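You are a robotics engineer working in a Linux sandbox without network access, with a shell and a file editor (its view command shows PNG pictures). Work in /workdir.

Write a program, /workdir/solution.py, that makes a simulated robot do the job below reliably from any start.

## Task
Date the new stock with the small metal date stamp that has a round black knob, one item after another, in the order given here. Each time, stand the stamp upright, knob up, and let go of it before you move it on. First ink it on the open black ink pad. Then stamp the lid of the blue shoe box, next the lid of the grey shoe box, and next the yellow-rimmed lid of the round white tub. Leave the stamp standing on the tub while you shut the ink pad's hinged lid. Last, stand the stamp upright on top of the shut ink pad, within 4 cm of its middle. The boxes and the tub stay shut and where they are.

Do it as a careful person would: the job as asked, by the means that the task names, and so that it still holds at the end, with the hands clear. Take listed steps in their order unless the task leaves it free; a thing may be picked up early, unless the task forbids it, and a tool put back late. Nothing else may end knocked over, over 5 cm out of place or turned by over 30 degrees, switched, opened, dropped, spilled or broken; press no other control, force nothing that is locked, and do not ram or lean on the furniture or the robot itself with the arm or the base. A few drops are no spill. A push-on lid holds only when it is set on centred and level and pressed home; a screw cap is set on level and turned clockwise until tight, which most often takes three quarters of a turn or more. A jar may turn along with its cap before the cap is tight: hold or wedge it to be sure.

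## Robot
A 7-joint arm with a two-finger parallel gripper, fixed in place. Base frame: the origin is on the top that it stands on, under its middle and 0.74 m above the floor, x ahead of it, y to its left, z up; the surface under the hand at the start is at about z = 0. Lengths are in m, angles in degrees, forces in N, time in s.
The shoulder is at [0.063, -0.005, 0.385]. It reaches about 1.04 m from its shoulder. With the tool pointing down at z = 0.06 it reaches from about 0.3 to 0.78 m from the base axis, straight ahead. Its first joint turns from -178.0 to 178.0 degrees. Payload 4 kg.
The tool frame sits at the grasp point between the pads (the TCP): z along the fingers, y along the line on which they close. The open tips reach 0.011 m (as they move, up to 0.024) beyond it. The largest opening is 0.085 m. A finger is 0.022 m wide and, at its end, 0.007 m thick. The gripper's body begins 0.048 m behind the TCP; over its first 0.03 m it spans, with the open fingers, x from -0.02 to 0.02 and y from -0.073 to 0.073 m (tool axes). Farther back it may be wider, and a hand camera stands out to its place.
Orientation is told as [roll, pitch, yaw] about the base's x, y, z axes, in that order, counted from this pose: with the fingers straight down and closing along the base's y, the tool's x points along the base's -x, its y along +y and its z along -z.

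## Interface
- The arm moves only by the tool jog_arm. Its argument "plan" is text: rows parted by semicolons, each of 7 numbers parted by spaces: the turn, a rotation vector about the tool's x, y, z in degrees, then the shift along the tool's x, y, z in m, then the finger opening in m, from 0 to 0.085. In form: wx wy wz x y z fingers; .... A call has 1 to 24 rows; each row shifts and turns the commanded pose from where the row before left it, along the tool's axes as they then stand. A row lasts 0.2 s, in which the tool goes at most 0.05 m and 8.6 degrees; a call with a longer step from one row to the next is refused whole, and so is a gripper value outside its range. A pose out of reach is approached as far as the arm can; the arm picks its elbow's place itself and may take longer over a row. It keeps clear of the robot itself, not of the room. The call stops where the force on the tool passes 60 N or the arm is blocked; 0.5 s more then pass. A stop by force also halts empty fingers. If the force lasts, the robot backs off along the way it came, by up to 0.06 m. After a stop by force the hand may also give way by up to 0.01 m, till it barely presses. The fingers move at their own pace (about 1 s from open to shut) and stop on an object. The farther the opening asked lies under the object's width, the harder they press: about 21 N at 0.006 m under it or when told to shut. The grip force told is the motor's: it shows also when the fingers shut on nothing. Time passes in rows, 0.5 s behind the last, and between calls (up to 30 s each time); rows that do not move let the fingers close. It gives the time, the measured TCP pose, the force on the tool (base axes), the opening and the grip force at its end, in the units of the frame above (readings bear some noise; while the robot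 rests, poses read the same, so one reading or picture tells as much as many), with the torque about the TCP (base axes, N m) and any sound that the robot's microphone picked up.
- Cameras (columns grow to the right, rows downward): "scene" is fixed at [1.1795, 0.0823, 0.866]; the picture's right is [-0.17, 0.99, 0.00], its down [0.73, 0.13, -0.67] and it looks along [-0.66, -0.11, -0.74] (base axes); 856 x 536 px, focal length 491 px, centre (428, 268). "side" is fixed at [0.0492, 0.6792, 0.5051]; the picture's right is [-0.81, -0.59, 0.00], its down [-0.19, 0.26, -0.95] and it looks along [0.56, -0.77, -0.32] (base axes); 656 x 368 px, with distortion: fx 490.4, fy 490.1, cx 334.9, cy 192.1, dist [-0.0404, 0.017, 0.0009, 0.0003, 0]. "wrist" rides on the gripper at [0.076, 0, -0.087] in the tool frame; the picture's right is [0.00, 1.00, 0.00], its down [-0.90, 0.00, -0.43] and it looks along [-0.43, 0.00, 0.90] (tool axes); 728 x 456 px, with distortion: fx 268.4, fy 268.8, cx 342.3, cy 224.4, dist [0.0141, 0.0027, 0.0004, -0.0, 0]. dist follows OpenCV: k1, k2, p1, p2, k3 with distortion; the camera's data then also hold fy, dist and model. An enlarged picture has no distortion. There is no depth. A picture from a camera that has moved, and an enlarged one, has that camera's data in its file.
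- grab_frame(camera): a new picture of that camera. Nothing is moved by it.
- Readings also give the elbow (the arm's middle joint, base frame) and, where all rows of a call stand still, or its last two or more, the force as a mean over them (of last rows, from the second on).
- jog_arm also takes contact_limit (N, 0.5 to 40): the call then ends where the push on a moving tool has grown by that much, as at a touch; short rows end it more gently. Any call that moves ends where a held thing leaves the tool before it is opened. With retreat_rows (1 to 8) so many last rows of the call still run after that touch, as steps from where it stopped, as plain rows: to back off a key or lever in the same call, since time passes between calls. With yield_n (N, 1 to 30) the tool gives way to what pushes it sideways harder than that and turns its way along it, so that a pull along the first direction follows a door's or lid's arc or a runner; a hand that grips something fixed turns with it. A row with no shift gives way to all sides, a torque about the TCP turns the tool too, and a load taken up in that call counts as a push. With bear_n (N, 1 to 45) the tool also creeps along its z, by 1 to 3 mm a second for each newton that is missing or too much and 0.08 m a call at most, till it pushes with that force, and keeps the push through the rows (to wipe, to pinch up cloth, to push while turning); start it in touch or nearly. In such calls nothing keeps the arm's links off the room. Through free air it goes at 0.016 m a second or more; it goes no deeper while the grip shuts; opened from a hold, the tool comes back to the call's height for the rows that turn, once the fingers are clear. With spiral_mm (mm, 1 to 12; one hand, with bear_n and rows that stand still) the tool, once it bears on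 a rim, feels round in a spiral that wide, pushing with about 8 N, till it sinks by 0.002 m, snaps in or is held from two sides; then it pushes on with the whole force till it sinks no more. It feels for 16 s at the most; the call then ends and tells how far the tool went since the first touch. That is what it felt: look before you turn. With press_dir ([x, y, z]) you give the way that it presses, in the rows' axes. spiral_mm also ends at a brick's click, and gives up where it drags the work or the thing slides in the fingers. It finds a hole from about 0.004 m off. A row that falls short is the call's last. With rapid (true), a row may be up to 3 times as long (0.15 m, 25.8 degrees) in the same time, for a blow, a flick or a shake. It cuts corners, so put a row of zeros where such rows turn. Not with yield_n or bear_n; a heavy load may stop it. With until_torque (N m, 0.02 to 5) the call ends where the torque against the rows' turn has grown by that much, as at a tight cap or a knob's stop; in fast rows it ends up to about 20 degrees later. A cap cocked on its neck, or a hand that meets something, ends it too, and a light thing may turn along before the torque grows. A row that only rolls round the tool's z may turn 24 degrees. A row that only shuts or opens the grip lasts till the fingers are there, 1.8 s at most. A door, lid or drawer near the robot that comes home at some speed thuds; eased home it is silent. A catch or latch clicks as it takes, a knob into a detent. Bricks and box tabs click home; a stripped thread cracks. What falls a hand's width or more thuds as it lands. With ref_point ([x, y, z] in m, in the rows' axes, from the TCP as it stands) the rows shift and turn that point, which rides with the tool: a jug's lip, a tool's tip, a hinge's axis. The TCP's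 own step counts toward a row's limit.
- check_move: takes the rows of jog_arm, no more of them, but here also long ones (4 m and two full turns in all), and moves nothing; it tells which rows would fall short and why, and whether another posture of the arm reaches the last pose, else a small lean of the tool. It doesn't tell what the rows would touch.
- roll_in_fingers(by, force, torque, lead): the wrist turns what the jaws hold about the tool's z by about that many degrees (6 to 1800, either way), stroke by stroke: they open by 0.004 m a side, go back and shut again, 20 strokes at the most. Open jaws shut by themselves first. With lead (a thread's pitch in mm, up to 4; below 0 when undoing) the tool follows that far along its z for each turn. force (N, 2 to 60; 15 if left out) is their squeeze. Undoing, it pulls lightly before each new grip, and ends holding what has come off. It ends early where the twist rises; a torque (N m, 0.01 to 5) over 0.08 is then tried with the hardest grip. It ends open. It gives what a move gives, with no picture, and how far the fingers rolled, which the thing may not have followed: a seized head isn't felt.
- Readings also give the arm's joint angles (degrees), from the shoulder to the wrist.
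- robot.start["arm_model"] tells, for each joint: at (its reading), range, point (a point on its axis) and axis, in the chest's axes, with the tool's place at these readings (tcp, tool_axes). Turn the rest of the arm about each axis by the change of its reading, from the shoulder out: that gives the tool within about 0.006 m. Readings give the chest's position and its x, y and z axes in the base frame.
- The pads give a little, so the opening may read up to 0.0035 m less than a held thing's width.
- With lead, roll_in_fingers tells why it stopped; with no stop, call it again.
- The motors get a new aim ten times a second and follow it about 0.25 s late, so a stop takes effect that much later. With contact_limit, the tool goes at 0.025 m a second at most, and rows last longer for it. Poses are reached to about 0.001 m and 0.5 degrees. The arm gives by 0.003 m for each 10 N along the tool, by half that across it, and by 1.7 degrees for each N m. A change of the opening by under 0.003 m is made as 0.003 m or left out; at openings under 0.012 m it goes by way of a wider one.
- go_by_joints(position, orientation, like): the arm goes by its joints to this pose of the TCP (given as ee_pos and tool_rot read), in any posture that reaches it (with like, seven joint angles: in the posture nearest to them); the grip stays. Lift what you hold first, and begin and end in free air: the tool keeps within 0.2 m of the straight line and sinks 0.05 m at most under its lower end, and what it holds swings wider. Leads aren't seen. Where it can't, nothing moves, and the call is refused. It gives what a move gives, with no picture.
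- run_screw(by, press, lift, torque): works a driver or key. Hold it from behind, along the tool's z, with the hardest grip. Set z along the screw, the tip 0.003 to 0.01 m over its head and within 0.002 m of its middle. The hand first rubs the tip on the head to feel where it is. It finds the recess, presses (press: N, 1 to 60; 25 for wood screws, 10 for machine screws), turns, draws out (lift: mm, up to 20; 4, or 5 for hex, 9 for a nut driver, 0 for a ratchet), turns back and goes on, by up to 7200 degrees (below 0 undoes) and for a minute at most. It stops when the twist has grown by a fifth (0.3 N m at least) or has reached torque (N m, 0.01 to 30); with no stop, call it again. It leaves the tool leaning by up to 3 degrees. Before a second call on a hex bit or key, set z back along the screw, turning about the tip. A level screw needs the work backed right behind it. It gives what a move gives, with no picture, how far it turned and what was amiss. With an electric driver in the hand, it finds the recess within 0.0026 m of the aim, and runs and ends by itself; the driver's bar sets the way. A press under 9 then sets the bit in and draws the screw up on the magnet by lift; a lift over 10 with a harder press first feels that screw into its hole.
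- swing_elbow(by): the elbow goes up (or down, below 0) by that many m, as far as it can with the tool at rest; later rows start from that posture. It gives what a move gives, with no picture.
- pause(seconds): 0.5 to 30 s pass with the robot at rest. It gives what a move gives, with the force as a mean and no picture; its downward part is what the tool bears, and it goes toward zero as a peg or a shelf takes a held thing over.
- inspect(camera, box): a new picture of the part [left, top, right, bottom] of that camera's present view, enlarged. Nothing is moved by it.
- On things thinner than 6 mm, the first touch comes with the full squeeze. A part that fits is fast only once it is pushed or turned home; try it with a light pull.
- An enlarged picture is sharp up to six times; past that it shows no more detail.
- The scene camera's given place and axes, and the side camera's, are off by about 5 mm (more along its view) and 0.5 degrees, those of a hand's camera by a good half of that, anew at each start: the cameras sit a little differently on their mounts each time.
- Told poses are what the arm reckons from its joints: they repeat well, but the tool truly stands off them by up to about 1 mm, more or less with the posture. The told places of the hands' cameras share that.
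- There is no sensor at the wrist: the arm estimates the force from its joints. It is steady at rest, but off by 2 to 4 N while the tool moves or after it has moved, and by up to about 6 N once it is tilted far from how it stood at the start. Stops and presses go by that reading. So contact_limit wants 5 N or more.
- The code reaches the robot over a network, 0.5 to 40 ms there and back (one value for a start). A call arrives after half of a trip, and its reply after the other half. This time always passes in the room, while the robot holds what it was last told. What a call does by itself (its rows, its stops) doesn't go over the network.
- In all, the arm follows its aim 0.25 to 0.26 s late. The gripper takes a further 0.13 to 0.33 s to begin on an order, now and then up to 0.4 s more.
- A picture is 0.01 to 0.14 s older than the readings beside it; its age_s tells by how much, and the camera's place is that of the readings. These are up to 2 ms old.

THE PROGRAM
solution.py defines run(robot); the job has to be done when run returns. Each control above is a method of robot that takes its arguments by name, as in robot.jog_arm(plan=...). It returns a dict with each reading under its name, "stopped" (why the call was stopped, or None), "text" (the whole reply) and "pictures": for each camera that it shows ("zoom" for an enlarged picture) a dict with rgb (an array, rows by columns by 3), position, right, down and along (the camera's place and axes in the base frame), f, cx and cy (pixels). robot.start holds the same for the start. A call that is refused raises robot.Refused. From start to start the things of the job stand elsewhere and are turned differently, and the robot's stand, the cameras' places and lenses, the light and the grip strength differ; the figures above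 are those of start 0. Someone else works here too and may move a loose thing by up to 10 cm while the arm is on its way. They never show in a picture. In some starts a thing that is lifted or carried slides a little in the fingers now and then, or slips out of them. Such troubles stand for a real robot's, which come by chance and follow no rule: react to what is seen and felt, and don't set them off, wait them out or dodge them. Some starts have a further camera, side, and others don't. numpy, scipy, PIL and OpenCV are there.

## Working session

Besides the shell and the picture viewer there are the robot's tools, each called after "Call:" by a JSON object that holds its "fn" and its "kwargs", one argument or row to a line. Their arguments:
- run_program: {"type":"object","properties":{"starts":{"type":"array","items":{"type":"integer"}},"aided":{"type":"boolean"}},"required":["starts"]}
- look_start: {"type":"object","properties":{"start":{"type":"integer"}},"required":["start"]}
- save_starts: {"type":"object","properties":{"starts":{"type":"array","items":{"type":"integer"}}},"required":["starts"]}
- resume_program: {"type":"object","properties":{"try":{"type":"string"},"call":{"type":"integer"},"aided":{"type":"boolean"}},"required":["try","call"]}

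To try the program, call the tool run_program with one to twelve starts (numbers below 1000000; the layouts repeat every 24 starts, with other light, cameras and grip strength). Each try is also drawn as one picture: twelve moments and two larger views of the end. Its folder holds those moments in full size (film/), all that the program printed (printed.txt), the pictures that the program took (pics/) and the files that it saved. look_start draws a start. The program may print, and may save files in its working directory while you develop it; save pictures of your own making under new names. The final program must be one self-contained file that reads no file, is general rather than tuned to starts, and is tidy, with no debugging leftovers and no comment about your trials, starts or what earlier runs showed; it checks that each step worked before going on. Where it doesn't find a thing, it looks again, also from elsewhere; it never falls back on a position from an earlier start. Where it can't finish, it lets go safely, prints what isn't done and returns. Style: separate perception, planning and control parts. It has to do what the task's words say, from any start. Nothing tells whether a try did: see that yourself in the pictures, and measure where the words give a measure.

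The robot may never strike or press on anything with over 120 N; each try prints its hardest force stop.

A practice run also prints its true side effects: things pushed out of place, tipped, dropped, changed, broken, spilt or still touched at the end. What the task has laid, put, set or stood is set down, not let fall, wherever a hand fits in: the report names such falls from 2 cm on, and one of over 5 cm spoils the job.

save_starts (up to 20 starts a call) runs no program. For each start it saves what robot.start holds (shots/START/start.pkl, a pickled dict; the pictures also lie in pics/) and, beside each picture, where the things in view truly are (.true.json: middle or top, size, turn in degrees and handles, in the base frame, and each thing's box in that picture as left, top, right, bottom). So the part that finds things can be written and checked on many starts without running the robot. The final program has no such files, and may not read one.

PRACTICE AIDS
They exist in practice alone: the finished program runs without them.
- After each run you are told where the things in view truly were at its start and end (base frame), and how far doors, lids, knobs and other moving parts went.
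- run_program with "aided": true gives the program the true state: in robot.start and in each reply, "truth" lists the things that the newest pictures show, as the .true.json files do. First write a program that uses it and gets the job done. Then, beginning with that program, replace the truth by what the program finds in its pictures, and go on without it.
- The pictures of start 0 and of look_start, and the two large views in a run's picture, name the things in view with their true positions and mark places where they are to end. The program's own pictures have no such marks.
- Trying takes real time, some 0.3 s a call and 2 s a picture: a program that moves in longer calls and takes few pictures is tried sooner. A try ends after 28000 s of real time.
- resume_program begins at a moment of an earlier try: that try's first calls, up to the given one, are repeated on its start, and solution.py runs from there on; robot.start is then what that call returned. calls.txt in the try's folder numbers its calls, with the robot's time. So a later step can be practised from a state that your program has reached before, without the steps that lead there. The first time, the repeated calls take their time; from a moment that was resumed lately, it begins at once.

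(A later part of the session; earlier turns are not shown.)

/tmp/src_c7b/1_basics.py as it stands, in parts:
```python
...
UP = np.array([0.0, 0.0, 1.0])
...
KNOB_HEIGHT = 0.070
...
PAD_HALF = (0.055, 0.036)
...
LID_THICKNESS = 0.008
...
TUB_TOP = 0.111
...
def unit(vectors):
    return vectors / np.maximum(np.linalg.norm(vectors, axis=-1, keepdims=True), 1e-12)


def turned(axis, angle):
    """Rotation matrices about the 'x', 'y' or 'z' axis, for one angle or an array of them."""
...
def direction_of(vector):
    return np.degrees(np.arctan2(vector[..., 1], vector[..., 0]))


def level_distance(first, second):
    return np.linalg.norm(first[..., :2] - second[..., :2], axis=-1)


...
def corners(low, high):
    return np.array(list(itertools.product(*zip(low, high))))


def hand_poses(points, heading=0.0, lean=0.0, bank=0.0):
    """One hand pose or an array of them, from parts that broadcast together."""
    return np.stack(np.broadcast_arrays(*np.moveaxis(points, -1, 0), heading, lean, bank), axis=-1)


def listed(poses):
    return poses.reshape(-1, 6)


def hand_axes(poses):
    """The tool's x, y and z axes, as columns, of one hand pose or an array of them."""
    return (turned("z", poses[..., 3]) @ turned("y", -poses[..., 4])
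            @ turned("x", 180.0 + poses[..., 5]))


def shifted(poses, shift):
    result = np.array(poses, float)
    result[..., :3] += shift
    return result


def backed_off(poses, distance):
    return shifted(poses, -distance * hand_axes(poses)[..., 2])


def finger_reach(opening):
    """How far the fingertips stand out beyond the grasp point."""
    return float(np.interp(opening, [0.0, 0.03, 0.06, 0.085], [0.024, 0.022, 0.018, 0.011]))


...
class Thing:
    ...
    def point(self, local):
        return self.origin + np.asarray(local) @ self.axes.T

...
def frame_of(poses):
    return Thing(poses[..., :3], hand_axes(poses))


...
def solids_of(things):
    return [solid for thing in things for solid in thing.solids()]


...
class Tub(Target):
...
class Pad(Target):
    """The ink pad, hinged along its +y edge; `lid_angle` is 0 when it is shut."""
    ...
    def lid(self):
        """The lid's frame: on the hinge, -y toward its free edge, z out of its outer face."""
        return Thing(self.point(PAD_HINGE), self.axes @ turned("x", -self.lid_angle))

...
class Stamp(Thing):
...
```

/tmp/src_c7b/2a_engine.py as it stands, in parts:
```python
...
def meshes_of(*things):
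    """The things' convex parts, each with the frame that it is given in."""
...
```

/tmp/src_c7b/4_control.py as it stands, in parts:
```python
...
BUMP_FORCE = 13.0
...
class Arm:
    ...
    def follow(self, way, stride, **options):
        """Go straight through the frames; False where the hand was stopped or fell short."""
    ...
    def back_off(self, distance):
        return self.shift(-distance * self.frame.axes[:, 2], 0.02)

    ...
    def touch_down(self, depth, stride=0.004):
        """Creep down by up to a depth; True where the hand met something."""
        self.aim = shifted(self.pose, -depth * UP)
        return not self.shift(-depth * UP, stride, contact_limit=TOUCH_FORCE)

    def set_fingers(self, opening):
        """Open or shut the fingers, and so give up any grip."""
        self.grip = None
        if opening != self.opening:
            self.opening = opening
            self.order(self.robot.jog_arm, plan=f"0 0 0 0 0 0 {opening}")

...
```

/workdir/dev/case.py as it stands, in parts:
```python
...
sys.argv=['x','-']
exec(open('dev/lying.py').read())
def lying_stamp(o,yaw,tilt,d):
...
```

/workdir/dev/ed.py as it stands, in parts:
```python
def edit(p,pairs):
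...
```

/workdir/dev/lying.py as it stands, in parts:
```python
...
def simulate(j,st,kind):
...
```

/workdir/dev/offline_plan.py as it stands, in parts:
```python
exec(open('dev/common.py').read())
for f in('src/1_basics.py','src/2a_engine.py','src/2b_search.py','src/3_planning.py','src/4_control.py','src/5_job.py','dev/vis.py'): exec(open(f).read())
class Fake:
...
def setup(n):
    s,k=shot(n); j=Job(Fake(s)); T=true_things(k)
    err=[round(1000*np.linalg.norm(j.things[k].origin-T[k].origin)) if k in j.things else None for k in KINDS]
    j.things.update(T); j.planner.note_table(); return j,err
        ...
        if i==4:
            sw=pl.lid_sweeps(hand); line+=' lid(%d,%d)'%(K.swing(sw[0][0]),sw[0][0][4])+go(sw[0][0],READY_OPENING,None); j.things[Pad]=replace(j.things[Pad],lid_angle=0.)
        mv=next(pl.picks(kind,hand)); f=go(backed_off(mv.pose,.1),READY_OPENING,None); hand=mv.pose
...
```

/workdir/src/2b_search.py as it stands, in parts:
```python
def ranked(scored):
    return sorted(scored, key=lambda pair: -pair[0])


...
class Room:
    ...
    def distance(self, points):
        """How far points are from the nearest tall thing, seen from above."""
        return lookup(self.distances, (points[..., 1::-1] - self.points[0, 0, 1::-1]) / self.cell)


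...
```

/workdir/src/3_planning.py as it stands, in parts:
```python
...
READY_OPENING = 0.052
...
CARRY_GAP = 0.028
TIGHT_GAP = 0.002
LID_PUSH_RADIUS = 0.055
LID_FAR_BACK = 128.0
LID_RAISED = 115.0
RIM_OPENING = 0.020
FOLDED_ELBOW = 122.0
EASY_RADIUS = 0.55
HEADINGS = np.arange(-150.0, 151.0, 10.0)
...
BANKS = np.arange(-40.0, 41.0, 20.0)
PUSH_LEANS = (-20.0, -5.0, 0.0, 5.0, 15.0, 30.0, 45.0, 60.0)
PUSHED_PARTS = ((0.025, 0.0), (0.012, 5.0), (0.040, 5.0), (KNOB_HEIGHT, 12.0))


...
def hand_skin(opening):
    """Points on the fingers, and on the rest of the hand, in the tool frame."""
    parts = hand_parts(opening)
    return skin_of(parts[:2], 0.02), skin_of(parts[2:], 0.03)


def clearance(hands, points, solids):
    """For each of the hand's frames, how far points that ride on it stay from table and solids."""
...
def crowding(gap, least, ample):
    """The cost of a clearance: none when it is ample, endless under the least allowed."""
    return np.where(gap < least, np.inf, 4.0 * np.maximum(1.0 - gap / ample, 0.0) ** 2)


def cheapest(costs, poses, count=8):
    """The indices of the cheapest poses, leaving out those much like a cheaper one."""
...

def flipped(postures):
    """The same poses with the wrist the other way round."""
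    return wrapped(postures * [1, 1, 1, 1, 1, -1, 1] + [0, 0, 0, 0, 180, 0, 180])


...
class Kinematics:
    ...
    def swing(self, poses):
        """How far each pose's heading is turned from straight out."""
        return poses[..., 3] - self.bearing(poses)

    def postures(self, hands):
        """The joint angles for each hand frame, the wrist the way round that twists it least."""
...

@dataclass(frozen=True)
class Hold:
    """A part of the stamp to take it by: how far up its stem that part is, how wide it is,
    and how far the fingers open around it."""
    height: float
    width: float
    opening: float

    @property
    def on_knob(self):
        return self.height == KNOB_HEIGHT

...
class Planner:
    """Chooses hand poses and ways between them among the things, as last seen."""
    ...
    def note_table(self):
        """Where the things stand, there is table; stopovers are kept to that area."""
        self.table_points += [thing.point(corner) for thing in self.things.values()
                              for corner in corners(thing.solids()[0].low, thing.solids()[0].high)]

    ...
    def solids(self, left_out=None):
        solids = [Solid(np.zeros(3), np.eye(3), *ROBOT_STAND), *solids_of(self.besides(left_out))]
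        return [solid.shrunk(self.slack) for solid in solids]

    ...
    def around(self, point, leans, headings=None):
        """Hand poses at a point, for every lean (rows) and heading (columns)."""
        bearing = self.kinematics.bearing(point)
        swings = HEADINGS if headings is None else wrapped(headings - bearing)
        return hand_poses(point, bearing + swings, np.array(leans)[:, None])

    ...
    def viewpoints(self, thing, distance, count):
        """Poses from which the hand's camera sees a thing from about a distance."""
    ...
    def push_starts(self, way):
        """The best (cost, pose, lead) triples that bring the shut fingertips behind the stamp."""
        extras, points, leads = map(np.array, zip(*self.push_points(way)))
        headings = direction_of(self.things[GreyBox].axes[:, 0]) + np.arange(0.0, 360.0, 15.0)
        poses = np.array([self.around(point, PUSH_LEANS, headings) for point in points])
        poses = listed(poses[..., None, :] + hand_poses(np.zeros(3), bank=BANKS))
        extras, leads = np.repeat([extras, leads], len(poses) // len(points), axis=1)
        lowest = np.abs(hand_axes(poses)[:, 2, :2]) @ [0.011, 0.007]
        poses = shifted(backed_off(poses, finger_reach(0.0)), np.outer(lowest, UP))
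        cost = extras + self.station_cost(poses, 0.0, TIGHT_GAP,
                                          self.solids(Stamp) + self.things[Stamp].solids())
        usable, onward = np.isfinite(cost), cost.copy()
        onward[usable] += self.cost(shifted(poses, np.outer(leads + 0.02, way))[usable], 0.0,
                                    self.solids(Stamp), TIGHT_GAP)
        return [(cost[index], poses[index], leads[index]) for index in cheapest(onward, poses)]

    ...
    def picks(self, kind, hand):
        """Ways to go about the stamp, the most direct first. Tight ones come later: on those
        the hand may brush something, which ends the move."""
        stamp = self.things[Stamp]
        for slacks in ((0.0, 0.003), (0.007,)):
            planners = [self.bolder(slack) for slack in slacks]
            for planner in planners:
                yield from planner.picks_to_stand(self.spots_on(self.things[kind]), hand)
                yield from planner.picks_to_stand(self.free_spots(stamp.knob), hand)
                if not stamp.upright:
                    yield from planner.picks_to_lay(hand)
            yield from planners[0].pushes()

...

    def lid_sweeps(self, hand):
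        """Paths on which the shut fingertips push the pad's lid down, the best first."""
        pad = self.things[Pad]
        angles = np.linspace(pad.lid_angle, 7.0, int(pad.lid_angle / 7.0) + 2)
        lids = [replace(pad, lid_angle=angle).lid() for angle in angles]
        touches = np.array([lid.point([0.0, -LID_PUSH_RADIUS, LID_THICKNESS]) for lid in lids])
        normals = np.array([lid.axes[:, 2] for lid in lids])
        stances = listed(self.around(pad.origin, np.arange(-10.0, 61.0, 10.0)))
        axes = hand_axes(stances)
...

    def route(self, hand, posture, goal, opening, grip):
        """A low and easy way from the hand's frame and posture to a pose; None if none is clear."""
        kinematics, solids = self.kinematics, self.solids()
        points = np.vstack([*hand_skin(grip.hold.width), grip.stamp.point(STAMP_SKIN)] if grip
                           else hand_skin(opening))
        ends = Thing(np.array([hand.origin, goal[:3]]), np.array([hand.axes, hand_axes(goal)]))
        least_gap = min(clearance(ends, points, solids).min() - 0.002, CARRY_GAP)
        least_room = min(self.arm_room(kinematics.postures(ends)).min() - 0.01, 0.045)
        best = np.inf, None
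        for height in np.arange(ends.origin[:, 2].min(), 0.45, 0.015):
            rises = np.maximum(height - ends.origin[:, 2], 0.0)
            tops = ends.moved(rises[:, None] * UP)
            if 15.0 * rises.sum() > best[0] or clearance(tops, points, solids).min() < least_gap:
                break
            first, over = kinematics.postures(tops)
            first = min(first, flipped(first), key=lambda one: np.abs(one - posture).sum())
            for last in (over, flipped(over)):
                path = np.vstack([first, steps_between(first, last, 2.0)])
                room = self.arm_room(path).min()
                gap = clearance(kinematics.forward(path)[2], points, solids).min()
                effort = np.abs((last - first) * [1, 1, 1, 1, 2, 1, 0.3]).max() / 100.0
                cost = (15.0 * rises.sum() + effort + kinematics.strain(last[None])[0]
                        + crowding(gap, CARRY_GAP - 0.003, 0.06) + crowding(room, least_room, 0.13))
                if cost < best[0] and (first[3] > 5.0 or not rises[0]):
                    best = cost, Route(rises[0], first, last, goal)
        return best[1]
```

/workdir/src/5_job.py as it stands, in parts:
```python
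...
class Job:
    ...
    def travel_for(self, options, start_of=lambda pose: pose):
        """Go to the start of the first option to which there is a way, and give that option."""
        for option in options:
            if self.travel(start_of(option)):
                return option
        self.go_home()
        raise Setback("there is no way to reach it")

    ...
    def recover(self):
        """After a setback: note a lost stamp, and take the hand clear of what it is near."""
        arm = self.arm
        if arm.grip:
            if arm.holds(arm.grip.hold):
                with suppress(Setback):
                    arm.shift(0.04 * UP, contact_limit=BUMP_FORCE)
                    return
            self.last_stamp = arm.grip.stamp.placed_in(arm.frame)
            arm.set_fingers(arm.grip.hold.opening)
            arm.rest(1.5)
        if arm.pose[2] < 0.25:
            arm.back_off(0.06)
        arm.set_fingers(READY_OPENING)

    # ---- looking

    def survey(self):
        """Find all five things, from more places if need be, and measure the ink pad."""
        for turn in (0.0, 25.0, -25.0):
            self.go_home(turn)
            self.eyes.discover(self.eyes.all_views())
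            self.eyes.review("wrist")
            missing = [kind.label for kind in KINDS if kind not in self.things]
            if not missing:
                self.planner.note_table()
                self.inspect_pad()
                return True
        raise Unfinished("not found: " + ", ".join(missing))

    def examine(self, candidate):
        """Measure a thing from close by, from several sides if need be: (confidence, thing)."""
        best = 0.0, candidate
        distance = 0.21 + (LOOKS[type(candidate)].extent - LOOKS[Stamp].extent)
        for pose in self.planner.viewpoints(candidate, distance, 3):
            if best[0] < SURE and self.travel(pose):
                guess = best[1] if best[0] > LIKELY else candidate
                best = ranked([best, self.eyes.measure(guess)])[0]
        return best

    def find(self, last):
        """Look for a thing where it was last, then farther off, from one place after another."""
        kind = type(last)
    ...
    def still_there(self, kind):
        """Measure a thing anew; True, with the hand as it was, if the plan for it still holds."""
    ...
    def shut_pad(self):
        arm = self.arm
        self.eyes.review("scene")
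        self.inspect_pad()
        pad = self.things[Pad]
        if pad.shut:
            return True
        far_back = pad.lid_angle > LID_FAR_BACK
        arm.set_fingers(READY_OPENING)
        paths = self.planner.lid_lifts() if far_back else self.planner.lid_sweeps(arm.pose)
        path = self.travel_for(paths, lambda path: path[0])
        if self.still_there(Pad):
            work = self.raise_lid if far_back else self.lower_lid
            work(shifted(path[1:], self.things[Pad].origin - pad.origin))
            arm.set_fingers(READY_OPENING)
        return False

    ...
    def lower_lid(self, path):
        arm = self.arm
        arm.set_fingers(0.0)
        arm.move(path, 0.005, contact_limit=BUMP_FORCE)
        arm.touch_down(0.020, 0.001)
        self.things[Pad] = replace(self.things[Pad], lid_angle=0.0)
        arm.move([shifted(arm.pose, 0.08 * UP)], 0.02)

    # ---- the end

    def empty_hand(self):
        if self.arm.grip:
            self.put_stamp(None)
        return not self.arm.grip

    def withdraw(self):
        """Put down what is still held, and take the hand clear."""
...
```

```bash
cd /workdir; cat > dev/synth.py <<'EOF'
import sys
A=sys.argv[1:]; sys.argv=['x','-']
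exec(open('dev/lying.py').read())
pts=lambda t:np.vstack([fr.point(m.points) for m,fr in meshes_of(t)])
def gap(a,bs): return min(so.distance(pts(a)).min() for b in bs for so in b.solids())
def layout(j,T0,rng):
    g,b=T0[GreyBox],T0[BlueBox]; u=unit(b.origin-g.origin); v=np.cross(UP,u)
    if (T0[Pad].origin-g.origin)@v<0: v=-v
    at=lambda a,c:g.origin+a*u+c*v; r=lambda t:level_distance(t.origin,SH)
    while True:
        tub=Tub(at(rng.uniform(.27,.61),.19+.28*rng.uniform()**2))
        pad=Pad(at(rng.uniform(0,.42),.18+.28*rng.uniform()**1.7),turned('z',rng.uniform(0,360)),110.)
        st=Stamp(at(rng.uniform(-.2,.12),.14+.33*rng.uniform()**1.3),turned('z',rng.uniform(0,360)))
        if r(tub)<.99 and .38<r(pad)<.8 and .245<r(st)<.67 and gap(tub,[g,b])>.028 and gap(pad,[g,b])>.008 and gap(pad,[tub])>.04 and gap(st,[g,b])>.018 and gap(st,[pad,tub])>.029 and j.planner.solids()[0].distance(pts(st)).min()>.06: break
    j.things.clear(); j.things.update({BlueBox:b,GreyBox:g,Tub:tub,Pad:pad,Stamp:st}); j.planner.table_points.clear(); j.planner.note_table()
def lid_case(j):
    pl,K,T=j.planner,j.kinematics,j.things; T[Stamp]=Stamp(T[Tub].origin+TUB_TOP*UP)
    vs=pl.viewpoints(T[Pad],.27,4)
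    if not len(vs): return 'NOVIEW'
    hand=vs[0]; post=K.postures(frame_of(hand))
    for i,p in enumerate(pl.lid_ways(hand) if hasattr(pl,'lid_ways') else pl.lid_sweeps(hand)):
        if pl.route(frame_of(hand),post,p[0],READY_OPENING,None): return 'lid(%d,%d,%d)'%(K.swing(p[0]),p[0][4],p[0][5])
    return 'NOLID'
def make(n,c):
    j,_=setup(n); T0=dict(j.things); layout(j,T0,np.random.default_rng(1000*n+c)); return j
if A and A[0]!='-':
  for n in range(int(A[0]),int(A[1])):
    j,_=setup(n); T0=dict(j.things)
    for c in range(int(A[2])):
        layout(j,T0,np.random.default_rng(1000*n+c)); T=j.things; t0=time.time(); out=''
        top=T[Pad].lid().point([[x,-.072,.008] for x in(-.055,0,.055)]); lg=np.min([s.distance(top) for s in solids_of([T[BlueBox],T[GreyBox],T[Tub]])],axis=0)
        if len(A)>3:
          for i,kind in enumerate((Pad,BlueBox,GreyBox,Tub,Pad)):
            if i==4: out+=' '+lid_case(j); T[Pad]=replace(T[Pad],lid_angle=0.)
            res=simulate(j,T[Stamp],kind); out+=' |'+res
            T[Stamp]=T[Stamp] if res.endswith('ok') else Stamp(T[kind].origin+T[kind].top*UP)
        else: out=lid_case(j)
        print(n,c,'rP%.2f rT%.2f'%(level_distance(T[Pad].origin,SH),level_distance(T[Tub].origin,SH)),'lidgap',(1000*lg).round().astype(int).tolist(),out,'%.0fs'%(time.time()-t0),flush=True)
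EOF
export OMP_NUM_THREADS=1; (python3 dev/synth.py 0 12 20 > /tmp/l1.txt 2>&1 &); python3 dev/synth.py 12 24 20 > /tmp/l2.txt 2>&1; sleep 8; cat /tmp/l1.txt /tmp/l2.txt | wc -l; grep -h -v "lid(" /tmp/l1.txt /tmp/l2.txt
```

```text
480
0 0 rP0.77 rT0.82 lidgap [186, 134, 85] NOLID 0s
1 7 rP0.62 rT0.64 lidgap [69, 40, 11] NOLID 0s
1 10 rP0.75 rT0.64 lidgap [227, 201, 186] NOLID 0s
1 14 rP0.74 rT0.76 lidgap [49, 50, 75] NOLID 0s
2 4 rP0.61 rT0.81 lidgap [371, 334, 302] NOLID 0s
2 5 rP0.73 rT0.87 lidgap [242, 190, 139] NOLID 0s
2 11 rP0.58 rT0.98 lidgap [264, 311, 359] NOLID 0s
2 18 rP0.78 rT0.78 lidgap [281, 271, 271] NOLID 0s
4 12 rP0.71 rT0.90 lidgap [69, 74, 32] NOLID 0s
5 0 rP0.77 rT0.85 lidgap [127, 85, 53] NOLID 0s
5 8 rP0.70 rT0.83 lidgap [47, 63, 14] NOLID 0s
5 14 rP0.77 rT0.98 lidgap [76, 115, 106] NOLID 0s
5 18 rP0.56 rT0.82 lidgap [13, 31, 48] NOLID 0s
6 5 rP0.70 rT0.85 lidgap [148, 95, 42] NOLID 0s
6 10 rP0.73 rT0.77 lidgap [168, 116, 66] NOLID 0s
6 16 rP0.72 rT0.93 lidgap [199, 151, 106] NOLID 0s
6 18 rP0.42 rT0.77 lidgap [71, 45, 19] NOLID 0s
7 12 rP0.43 rT0.62 lidgap [61, 35, 43] NOLID 0s
7 13 rP0.49 rT0.62 lidgap [17, 45, 73] NOLID 0s
7 17 rP0.70 rT0.48 lidgap [392, 350, 311] NOLID 0s
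8 7 rP0.74 rT0.81 lidgap [120, 69, 15] NOLID 0s
8 8 rP0.76 rT0.97 lidgap [83, 94, 46] NOLID 0s
9 6 rP0.41 rT0.74 lidgap [18, 14, 10] NOLID 0s
11 14 rP0.44 rT0.69 lidgap [18, 22, 26] NOLID 0s
11 17 rP0.70 rT0.75 lidgap [11, 22, 36] NOLID 0s
12 5 rP0.74 rT0.77 lidgap [121, 82, 58] NOLID 0s
12 8 rP0.79 rT0.70 lidgap [171, 120, 72] NOLID 0s
12 15 rP0.54 rT0.74 lidgap [25, 24, 41] NOLID 0s
15 2 rP0.75 rT0.77 lidgap [105, 116, 61] NOLID 0s
15 11 rP0.74 rT0.79 lidgap [139, 85, 31] NOLID 0s
16 0 rP0.51 rT0.77 lidgap [10, 12, 14] NOLID 0s
16 2 rP0.57 rT0.80 lidgap [30, 42, 66] NOLID 0s
17 4 rP0.70 rT0.88 lidgap [136, 90, 51] NOLID 0s
17 12 rP0.72 rT0.89 lidgap [81, 59, 60] NOLID 0s
17 15 rP0.53 rT0.78 lidgap [63, 43, 25] NOLID 0s
18 3 rP0.76 rT0.68 lidgap [60, 64, 69] NOLID 0s
18 18 rP0.56 rT0.93 lidgap [47, 27, 58] NOLID 0s
19 17 rP0.72 rT0.89 lidgap [148, 93, 39] NOLID 0s
20 1 rP0.80 rT0.70 lidgap [104, 81, 58] NOLID 0s
20 7 rP0.76 rT0.97 lidgap [65, 106, 109] NOLID 0s
20 18 rP0.44 rT0.77 lidgap [22, 36, 50] NOLID 0s
21 2 rP0.67 rT0.74 lidgap [366, 312, 257] NOLID 0s
21 3 rP0.70 rT0.47 lidgap [343, 387, 430] NOLID 0s
21 5 rP0.68 rT0.67 lidgap [119, 154, 197] NOLID 0s
21 11 rP0.64 rT0.60 lidgap [383, 355, 327] NOLID 0s
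21 12 rP0.63 rT0.55 lidgap [290, 265, 248] NOLID 0s
21 13 rP0.62 rT0.50 lidgap [233, 208, 192] NOLID 0s
21 16 rP0.66 rT0.49 lidgap [257, 205, 153] NOLID 0s
21 18 rP0.63 rT0.42 lidgap [236, 206, 184] NOLID 0s
21 19 rP0.66 rT0.48 lidgap [106, 85, 82] NOLID 0s
22 8 rP0.71 rT0.93 lidgap [96, 107, 133] NOLID 0s
23 5 rP0.76 rT0.96 lidgap [31, 46, 62] NOLID 0s
```

```bash
cd /workdir; cat > /tmp/e4.py <<'EOF'
import sys; sys.path.insert(0,'/workdir/dev')
from ed import edit
edit('3_planning.py',[
('''LID_PUSH_RADIUS = 0.055
LID_FAR_BACK = 128.0
LID_RAISED = 115.0
''','''LID_FAR_BACK = 128.0
LID_RAISED = 115.0
LID_HALF_WAY = 60.0
LID_NEARLY_SHUT = 7.0
'''),
('''PUSHED_PARTS = ((0.025, 0.0), (0.012, 5.0), (0.040, 5.0), (KNOB_HEIGHT, 12.0))
''','''# Where to push the stamp: how far up its stem, and at what cost.
PUSHED_PARTS = ((0.025, 0.0), (0.012, 5.0), (0.040, 5.0), (KNOB_HEIGHT, 12.0))
# Where to push the lid: how far along and from its hinge, and with how long a run-up.
LID_TOUCHES = ((0.0, 0.055, 0.025), (0.0, 0.063, 0.010), (0.038, 0.063, 0.010),
               (-0.038, 0.063, 0.010))
'''),
('''@dataclass(frozen=True)
class Grip:''','''@dataclass(frozen=True)
class LidMove:
    """Poses through which the hand pushes the pad's lid, or pulls it by its rim, to an angle.
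    From the first of them it only looks."""
    path: np.ndarray
    angle: float
    by_rim: bool = False


@dataclass(frozen=True)
class Grip:'''),
(('    def lid_sweeps(self, hand):','    def route(self'),
'''    def lid_ways(self, hand):
        """Ways to shut the lid or, where room is short, to bring it part of the way."""
        angle = self.things[Pad].lid_angle
        goals = [LID_NEARLY_SHUT] + [LID_HALF_WAY] * (angle > LID_HALF_WAY + 15.0)
        for planner in map(self.bolder, SLACKS):
            if angle <= LID_FAR_BACK:
                for goal, touch in itertools.product(goals, LID_TOUCHES):
                    yield from planner.lid_sweeps(hand, goal, *touch)
            if angle > 95.0:
                yield from planner.lid_lifts(min(angle - 20.0, LID_RAISED))

    def lid_sweeps(self, hand, goal, offset, radius, run_up):
        """Ways to push the lid forward with the shut fingertips, the best first."""
        pad = self.things[Pad]
        angles = np.linspace(pad.lid_angle, goal, int((pad.lid_angle - goal) / 7.0) + 3)
        pads = [replace(pad, lid_angle=angle) for angle in angles]
        touches = np.array([pad.lid().point([offset, -radius, LID_THICKNESS]) for pad in pads])
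        normals = np.array([pad.lid().axes[:, 2] for pad in pads])
        stances = banked(self.around(pad.origin, np.arange(-40.0, 71.0, 10.0)))
        axes = hand_axes(stances)
        tips = corners((-0.010, -0.007, 0.020), (0.010, 0.007, finger_reach(0.0)))
        tips = tips @ axes.transpose(0, 2, 1)
        middle = tips.mean(axis=1, keepdims=True)
        depth = ((middle - tips) @ normals.T).max(axis=1)
        paths = np.repeat(stances[:, None], len(angles), axis=1)
        paths[..., :3] = touches + depth[..., None] * normals - middle
        behind = shifted(paths[:, 0], run_up * np.r_[normals[0, :2], max(normals[0, 2], 0.0)])
        above = shifted(behind, 0.08 * UP)

        cost = self.cost(behind, 0.0, self.solids(), 0.005)
        for poses, opening in ((above, READY_OPENING), ((above + behind) / 2, 0.0)):
            usable = np.isfinite(cost)
            cost[usable] = np.maximum(cost[usable],
                                      self.cost(poses[usable], opening, self.solids(), 0.008))
        skin = np.vstack(hand_skin(0.0))
        for step in range(len(angles) - 1, -1, -3):
            usable = np.isfinite(cost)
            poses = paths[usable, step]
            gap = clearance(frame_of(poses), skin[skin[:, 2] < -0.012], pads[step].solids())
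            cost[usable] = np.maximum(cost[usable], crowding(gap, 0.0, 0.015)
                                      + self.cost(poses, 0.0, self.solids(Pad), 0.008))
        across = np.sin(np.radians(stances[:, 3] - direction_of(pad.axes[:, 0])))
        hooked = (axes[..., 2] @ pad.axes[:, 1]).clip(0.0)
        cost += (np.abs(stances[:, 4:]) @ [1 / 30.0, 1 / 15.0] + 0.3 * across ** 2 + 2.0 * hooked
                 + np.abs(stances[:, 3:] - hand[3:]).sum(axis=1) / 300.0)
        return [LidMove(np.vstack([above[index], behind[index], paths[index]]), goal)
                for index in cheapest(cost, stances, 4)]

    def lid_lifts(self, goal):
        """Ways to pinch a side rim of the lid from the front, and to pull the lid up by it."""
        pad = self.things[Pad]
        angles = np.linspace(pad.lid_angle, goal, 10)
        lids = [replace(pad, lid_angle=angle).lid() for angle in angles]
        moves = []
        for side, flip, slant in itertools.product((-1, 1), (0, 180), range(-30, 41, 10)):
            grip = [side * (PAD_HALF[0] - 0.001), -0.05, 0.005 - 0.00018 * abs(slant)]
            rims = np.array([lid.point(grip) for lid in lids])
            heading = self.around(rims[0], [0.0], direction_of(pad.axes[:, 1]) + flip)[0, 0, 3]
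            leans = np.cos(np.radians(flip)) * (180.0 - angles - slant)
            arc = backed_off(hand_poses(rims, heading, leans), finger_reach(0.0))
            path = np.vstack([backed_off(arc[0], 0.09), backed_off(arc[0], 0.02), arc])
            cost = self.cost(path, RIM_OPENING, self.solids(Pad), 0.004).max()
            moves.append((-cost - (slant / 12.0) ** 2, LidMove(path, goal, by_rim=True)))
        return [move for gain, move in ranked(moves) if np.isfinite(gain)]

'''),
('''def flipped(postures):''','''def banked(poses):
    """A list of the poses, each with every bank."""
    return listed(poses[..., None, :] + hand_poses(np.zeros(3), bank=BANKS))


def flipped(postures):'''),
('''        poses = np.array([self.around(point, PUSH_LEANS, headings) for point in points])
        poses = listed(poses[..., None, :] + hand_poses(np.zeros(3), bank=BANKS))
''','''        poses = banked(np.array([self.around(point, PUSH_LEANS, headings) for point in points]))
'''),
('TIGHT_GAP = 0.002\n','TIGHT_GAP = 0.002\nSLACKS = (0.0, 0.003, 0.007)\n'),
('for slacks in ((0.0, 0.003), (0.007,)):','for slacks in (SLACKS[:2], SLACKS[2:]):'),
])
edit('5_job.py',[
(('        far_back = pad.lid_angle > LID_FAR_BACK','    # ---- the end'),
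'''        arm.set_fingers(READY_OPENING)
        move = self.travel_for(self.planner.lid_ways(arm.pose), lambda move: move.path[0])
        if self.still_there(Pad):
            work = self.pull_lid if move.by_rim else self.push_lid
            work(shifted(move.path[1:], self.things[Pad].origin - pad.origin), move.angle)
            arm.set_fingers(READY_OPENING)
        return False

    def pull_lid(self, path, angle):
        arm = self.arm
        arm.set_fingers(RIM_OPENING)
        arm.move(path[:2], 0.005, contact_limit=BUMP_FORCE)
        arm.set_fingers(0.0)
        arm.follow(map(frame_of, path[2:]), 0.005, contact_limit=BUMP_FORCE)
        arm.set_fingers(RIM_OPENING)
        self.things[Pad] = replace(self.things[Pad], lid_angle=angle)
        arm.back_off(0.06)

    def push_lid(self, path, angle):
        arm = self.arm
        arm.set_fingers(0.0)
        arm.move(path, 0.005, contact_limit=BUMP_FORCE)
        if angle == LID_NEARLY_SHUT:
            arm.touch_down(0.020, 0.001)
            angle = 0.0
        self.things[Pad] = replace(self.things[Pad], lid_angle=angle)
        arm.move([shifted(arm.pose, 0.08 * UP)], 0.02)

'''),
])
EOF
python3 /tmp/e4.py
python3 - <<'EOF'
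import re
p='/workdir/dev/synth.py'; s=open(p).read()
a=s.index("    for i,p in enumerate(pl.lid_ways"); b=s.index("def make(")
s=s[:a]+'''    out=''
    for _ in range(4):
        m=next((m for m in pl.lid_ways(hand) if pl.route(frame_of(hand),post,m.path[0],READY_OPENING,None)),None)
        if m is None: return out+'NOLID'
        p=m.path[0]; out+='%s(%d,%d,%d) '%('rim' if m.by_rim else 'lid' if m.angle<10 else 'half',K.swing(p),p[4],p[5])
        if m.angle<10: return out
        T[Pad]=replace(T[Pad],lid_angle=m.angle)
    return out+'LOOP'
'''+s[b:]
s=s.replace("j.planner.table_points.clear(); j.planner.note_table()","j.planner.table_points.clear(); j.planner.note_table(); open_room(j)")
s=s.replace("def layout(",'''def open_room(j):
    R=j.eyes.room
    if not hasattr(R,'d0'): R.d0=R.distances.copy()
    tall=R.d0<0
    for t in j.things.values():
        if not isinstance(t,Box): tall=tall&(level_distance(R.points,t.origin)>.2)
    R.distances=R.cell*(ndimage.distance_transform_edt(~tall)-ndimage.distance_transform_edt(tall))
def layout(''',1)
open(p,'w').write(s)
p='/workdir/dev/offline_plan.py'; s=open(p).read()
s=s.replace("sw=pl.lid_sweeps(hand);","sw=[next(pl.lid_ways(hand)).path];").replace("'(%d,%d)'","'(%d,%d)'")
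open(p,'w').write(s)
EOF
export OMP_NUM_THREADS=1; (python3 dev/synth.py 0 12 20 > /tmp/l1.txt 2>&1 &); python3 dev/synth.py 12 24 20 > /tmp/l2.txt 2>&1; sleep 15; cat /tmp/l1.txt /tmp/l2.txt | wc -l; grep -h -E "NO|LOOP|half|rim|Error" /tmp/l1.txt /tmp/l2.txt; cat /tmp/l1.txt /tmp/l2.txt | grep -v -c ",0) "
```

```text
470
2 4 rP0.61 rT0.81 lidgap [371, 334, 302] rim(68,50,0) lid(96,20,0)  16s
9 6 rP0.41 rT0.74 lidgap [18, 14, 10] rim(-98,60,0) lid(88,-20,0)  1s
16 0 rP0.51 rT0.77 lidgap [10, 12, 14] rim(-92,60,0) lid(95,-30,0)  1s
12
```

```bash
cd /workdir; cat > /tmp/e5.py <<'EOF'
import sys; sys.path.insert(0,'/workdir/dev')
from ed import edit
edit('3_planning.py',[
('LID_HALF_WAY = 60.0\n',''),
(('    """Poses through which the hand pushes the pad','@dataclass(frozen=True)\nclass Grip'),
'''    """Poses through which the hand pushes the pad's lid shut, or pulls it by its rim to an
    angle. From the first of them it only looks."""
    path: np.ndarray
    pull_to: float = None


'''),
(('        """Ways to shut the lid or','            if angle > 95.0:'),
'''        """Ways to shut the lid or, where there is no room behind it, to raise it first."""
        angle = self.things[Pad].lid_angle
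        for planner in map(self.bolder, SLACKS):
            if angle <= LID_FAR_BACK:
                for touch in LID_TOUCHES:
                    yield from planner.lid_sweeps(hand, *touch)
'''),
('def lid_sweeps(self, hand, goal, offset, radius, run_up):','def lid_sweeps(self, hand, offset, radius, run_up):'),
('Ways to push the lid forward with','Ways to push the lid down with'),
('np.linspace(pad.lid_angle, goal, int((pad.lid_angle - goal) / 7.0) + 3)','np.linspace(pad.lid_angle, LID_NEARLY_SHUT, int(pad.lid_angle / 7.0) + 2)'),
('paths[index]]), goal)','paths[index]]))'),
('LidMove(path, goal, by_rim=True)','LidMove(path, goal)'),
])
edit('5_job.py',[
('''            work = self.pull_lid if move.by_rim else self.push_lid
            work(shifted(move.path[1:], self.things[Pad].origin - pad.origin), move.angle)
''','''            path = shifted(move.path[1:], self.things[Pad].origin - pad.origin)
            if move.pull_to:
                self.pull_lid(path, move.pull_to)
            else:
                self.push_lid(path)
'''),
('def push_lid(self, path, angle):','def push_lid(self, path):'),
('''        if angle == LID_NEARLY_SHUT:
            arm.touch_down(0.020, 0.001)
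            angle = 0.0
        self.things[Pad] = replace(self.things[Pad], lid_angle=angle)
''','''        arm.touch_down(0.020, 0.001)
        self.things[Pad] = replace(self.things[Pad], lid_angle=0.0)
'''),
])
EOF
python3 /tmp/e5.py; sed -i "s/'rim' if m.by_rim else 'lid' if m.angle<10 else 'half'/'rim' if m.pull_to else 'lid'/; s/if m.angle<10: return out/if not m.pull_to: return out/; s/lid_angle=m.angle/lid_angle=m.pull_to/" dev/synth.py
cat > dev/lidtest.py <<'EOF'

def _steps(self):
    n=int(abs(self.arm.robot.start['pictures']['scene']['position'][0])*1e6); mode=MODES[n%len(MODES)]; print('   mode',mode)
    old=Planner.lid_ways
    def ways(pl,hand):
        global BANKS
        if mode=='rim' and pl.things[Pad].lid_angle>100: ms=pl.lid_lifts(pl.things[Pad].lid_angle-20)
        elif mode=='rim': ms=old(pl,hand)
        else:
            BANKS=np.array(mode[1],float); ms=pl.lid_sweeps(hand,*LID_TOUCHES[mode[0]])
        for m in ms:
            print('   way',np.round(m.path[0],2).tolist(),m.pull_to,'lid %.0f'%pl.things[Pad].lid_angle); yield m
    Planner.lid_ways=ways
    return [('survey',self.survey),('lid',self.shut_pad)]
Job.steps=_steps
ROUNDS_PER_STEP=4
MODES=[(1,[0]),(2,[0]),(3,[0]),(2,[-40,40]),(3,[-20,20]),(1,[-40,40]),'rim','rim']
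EOF
bash dev/build.sh dev/tap.py dev/lidtest.py
```

```text
(no output)
```

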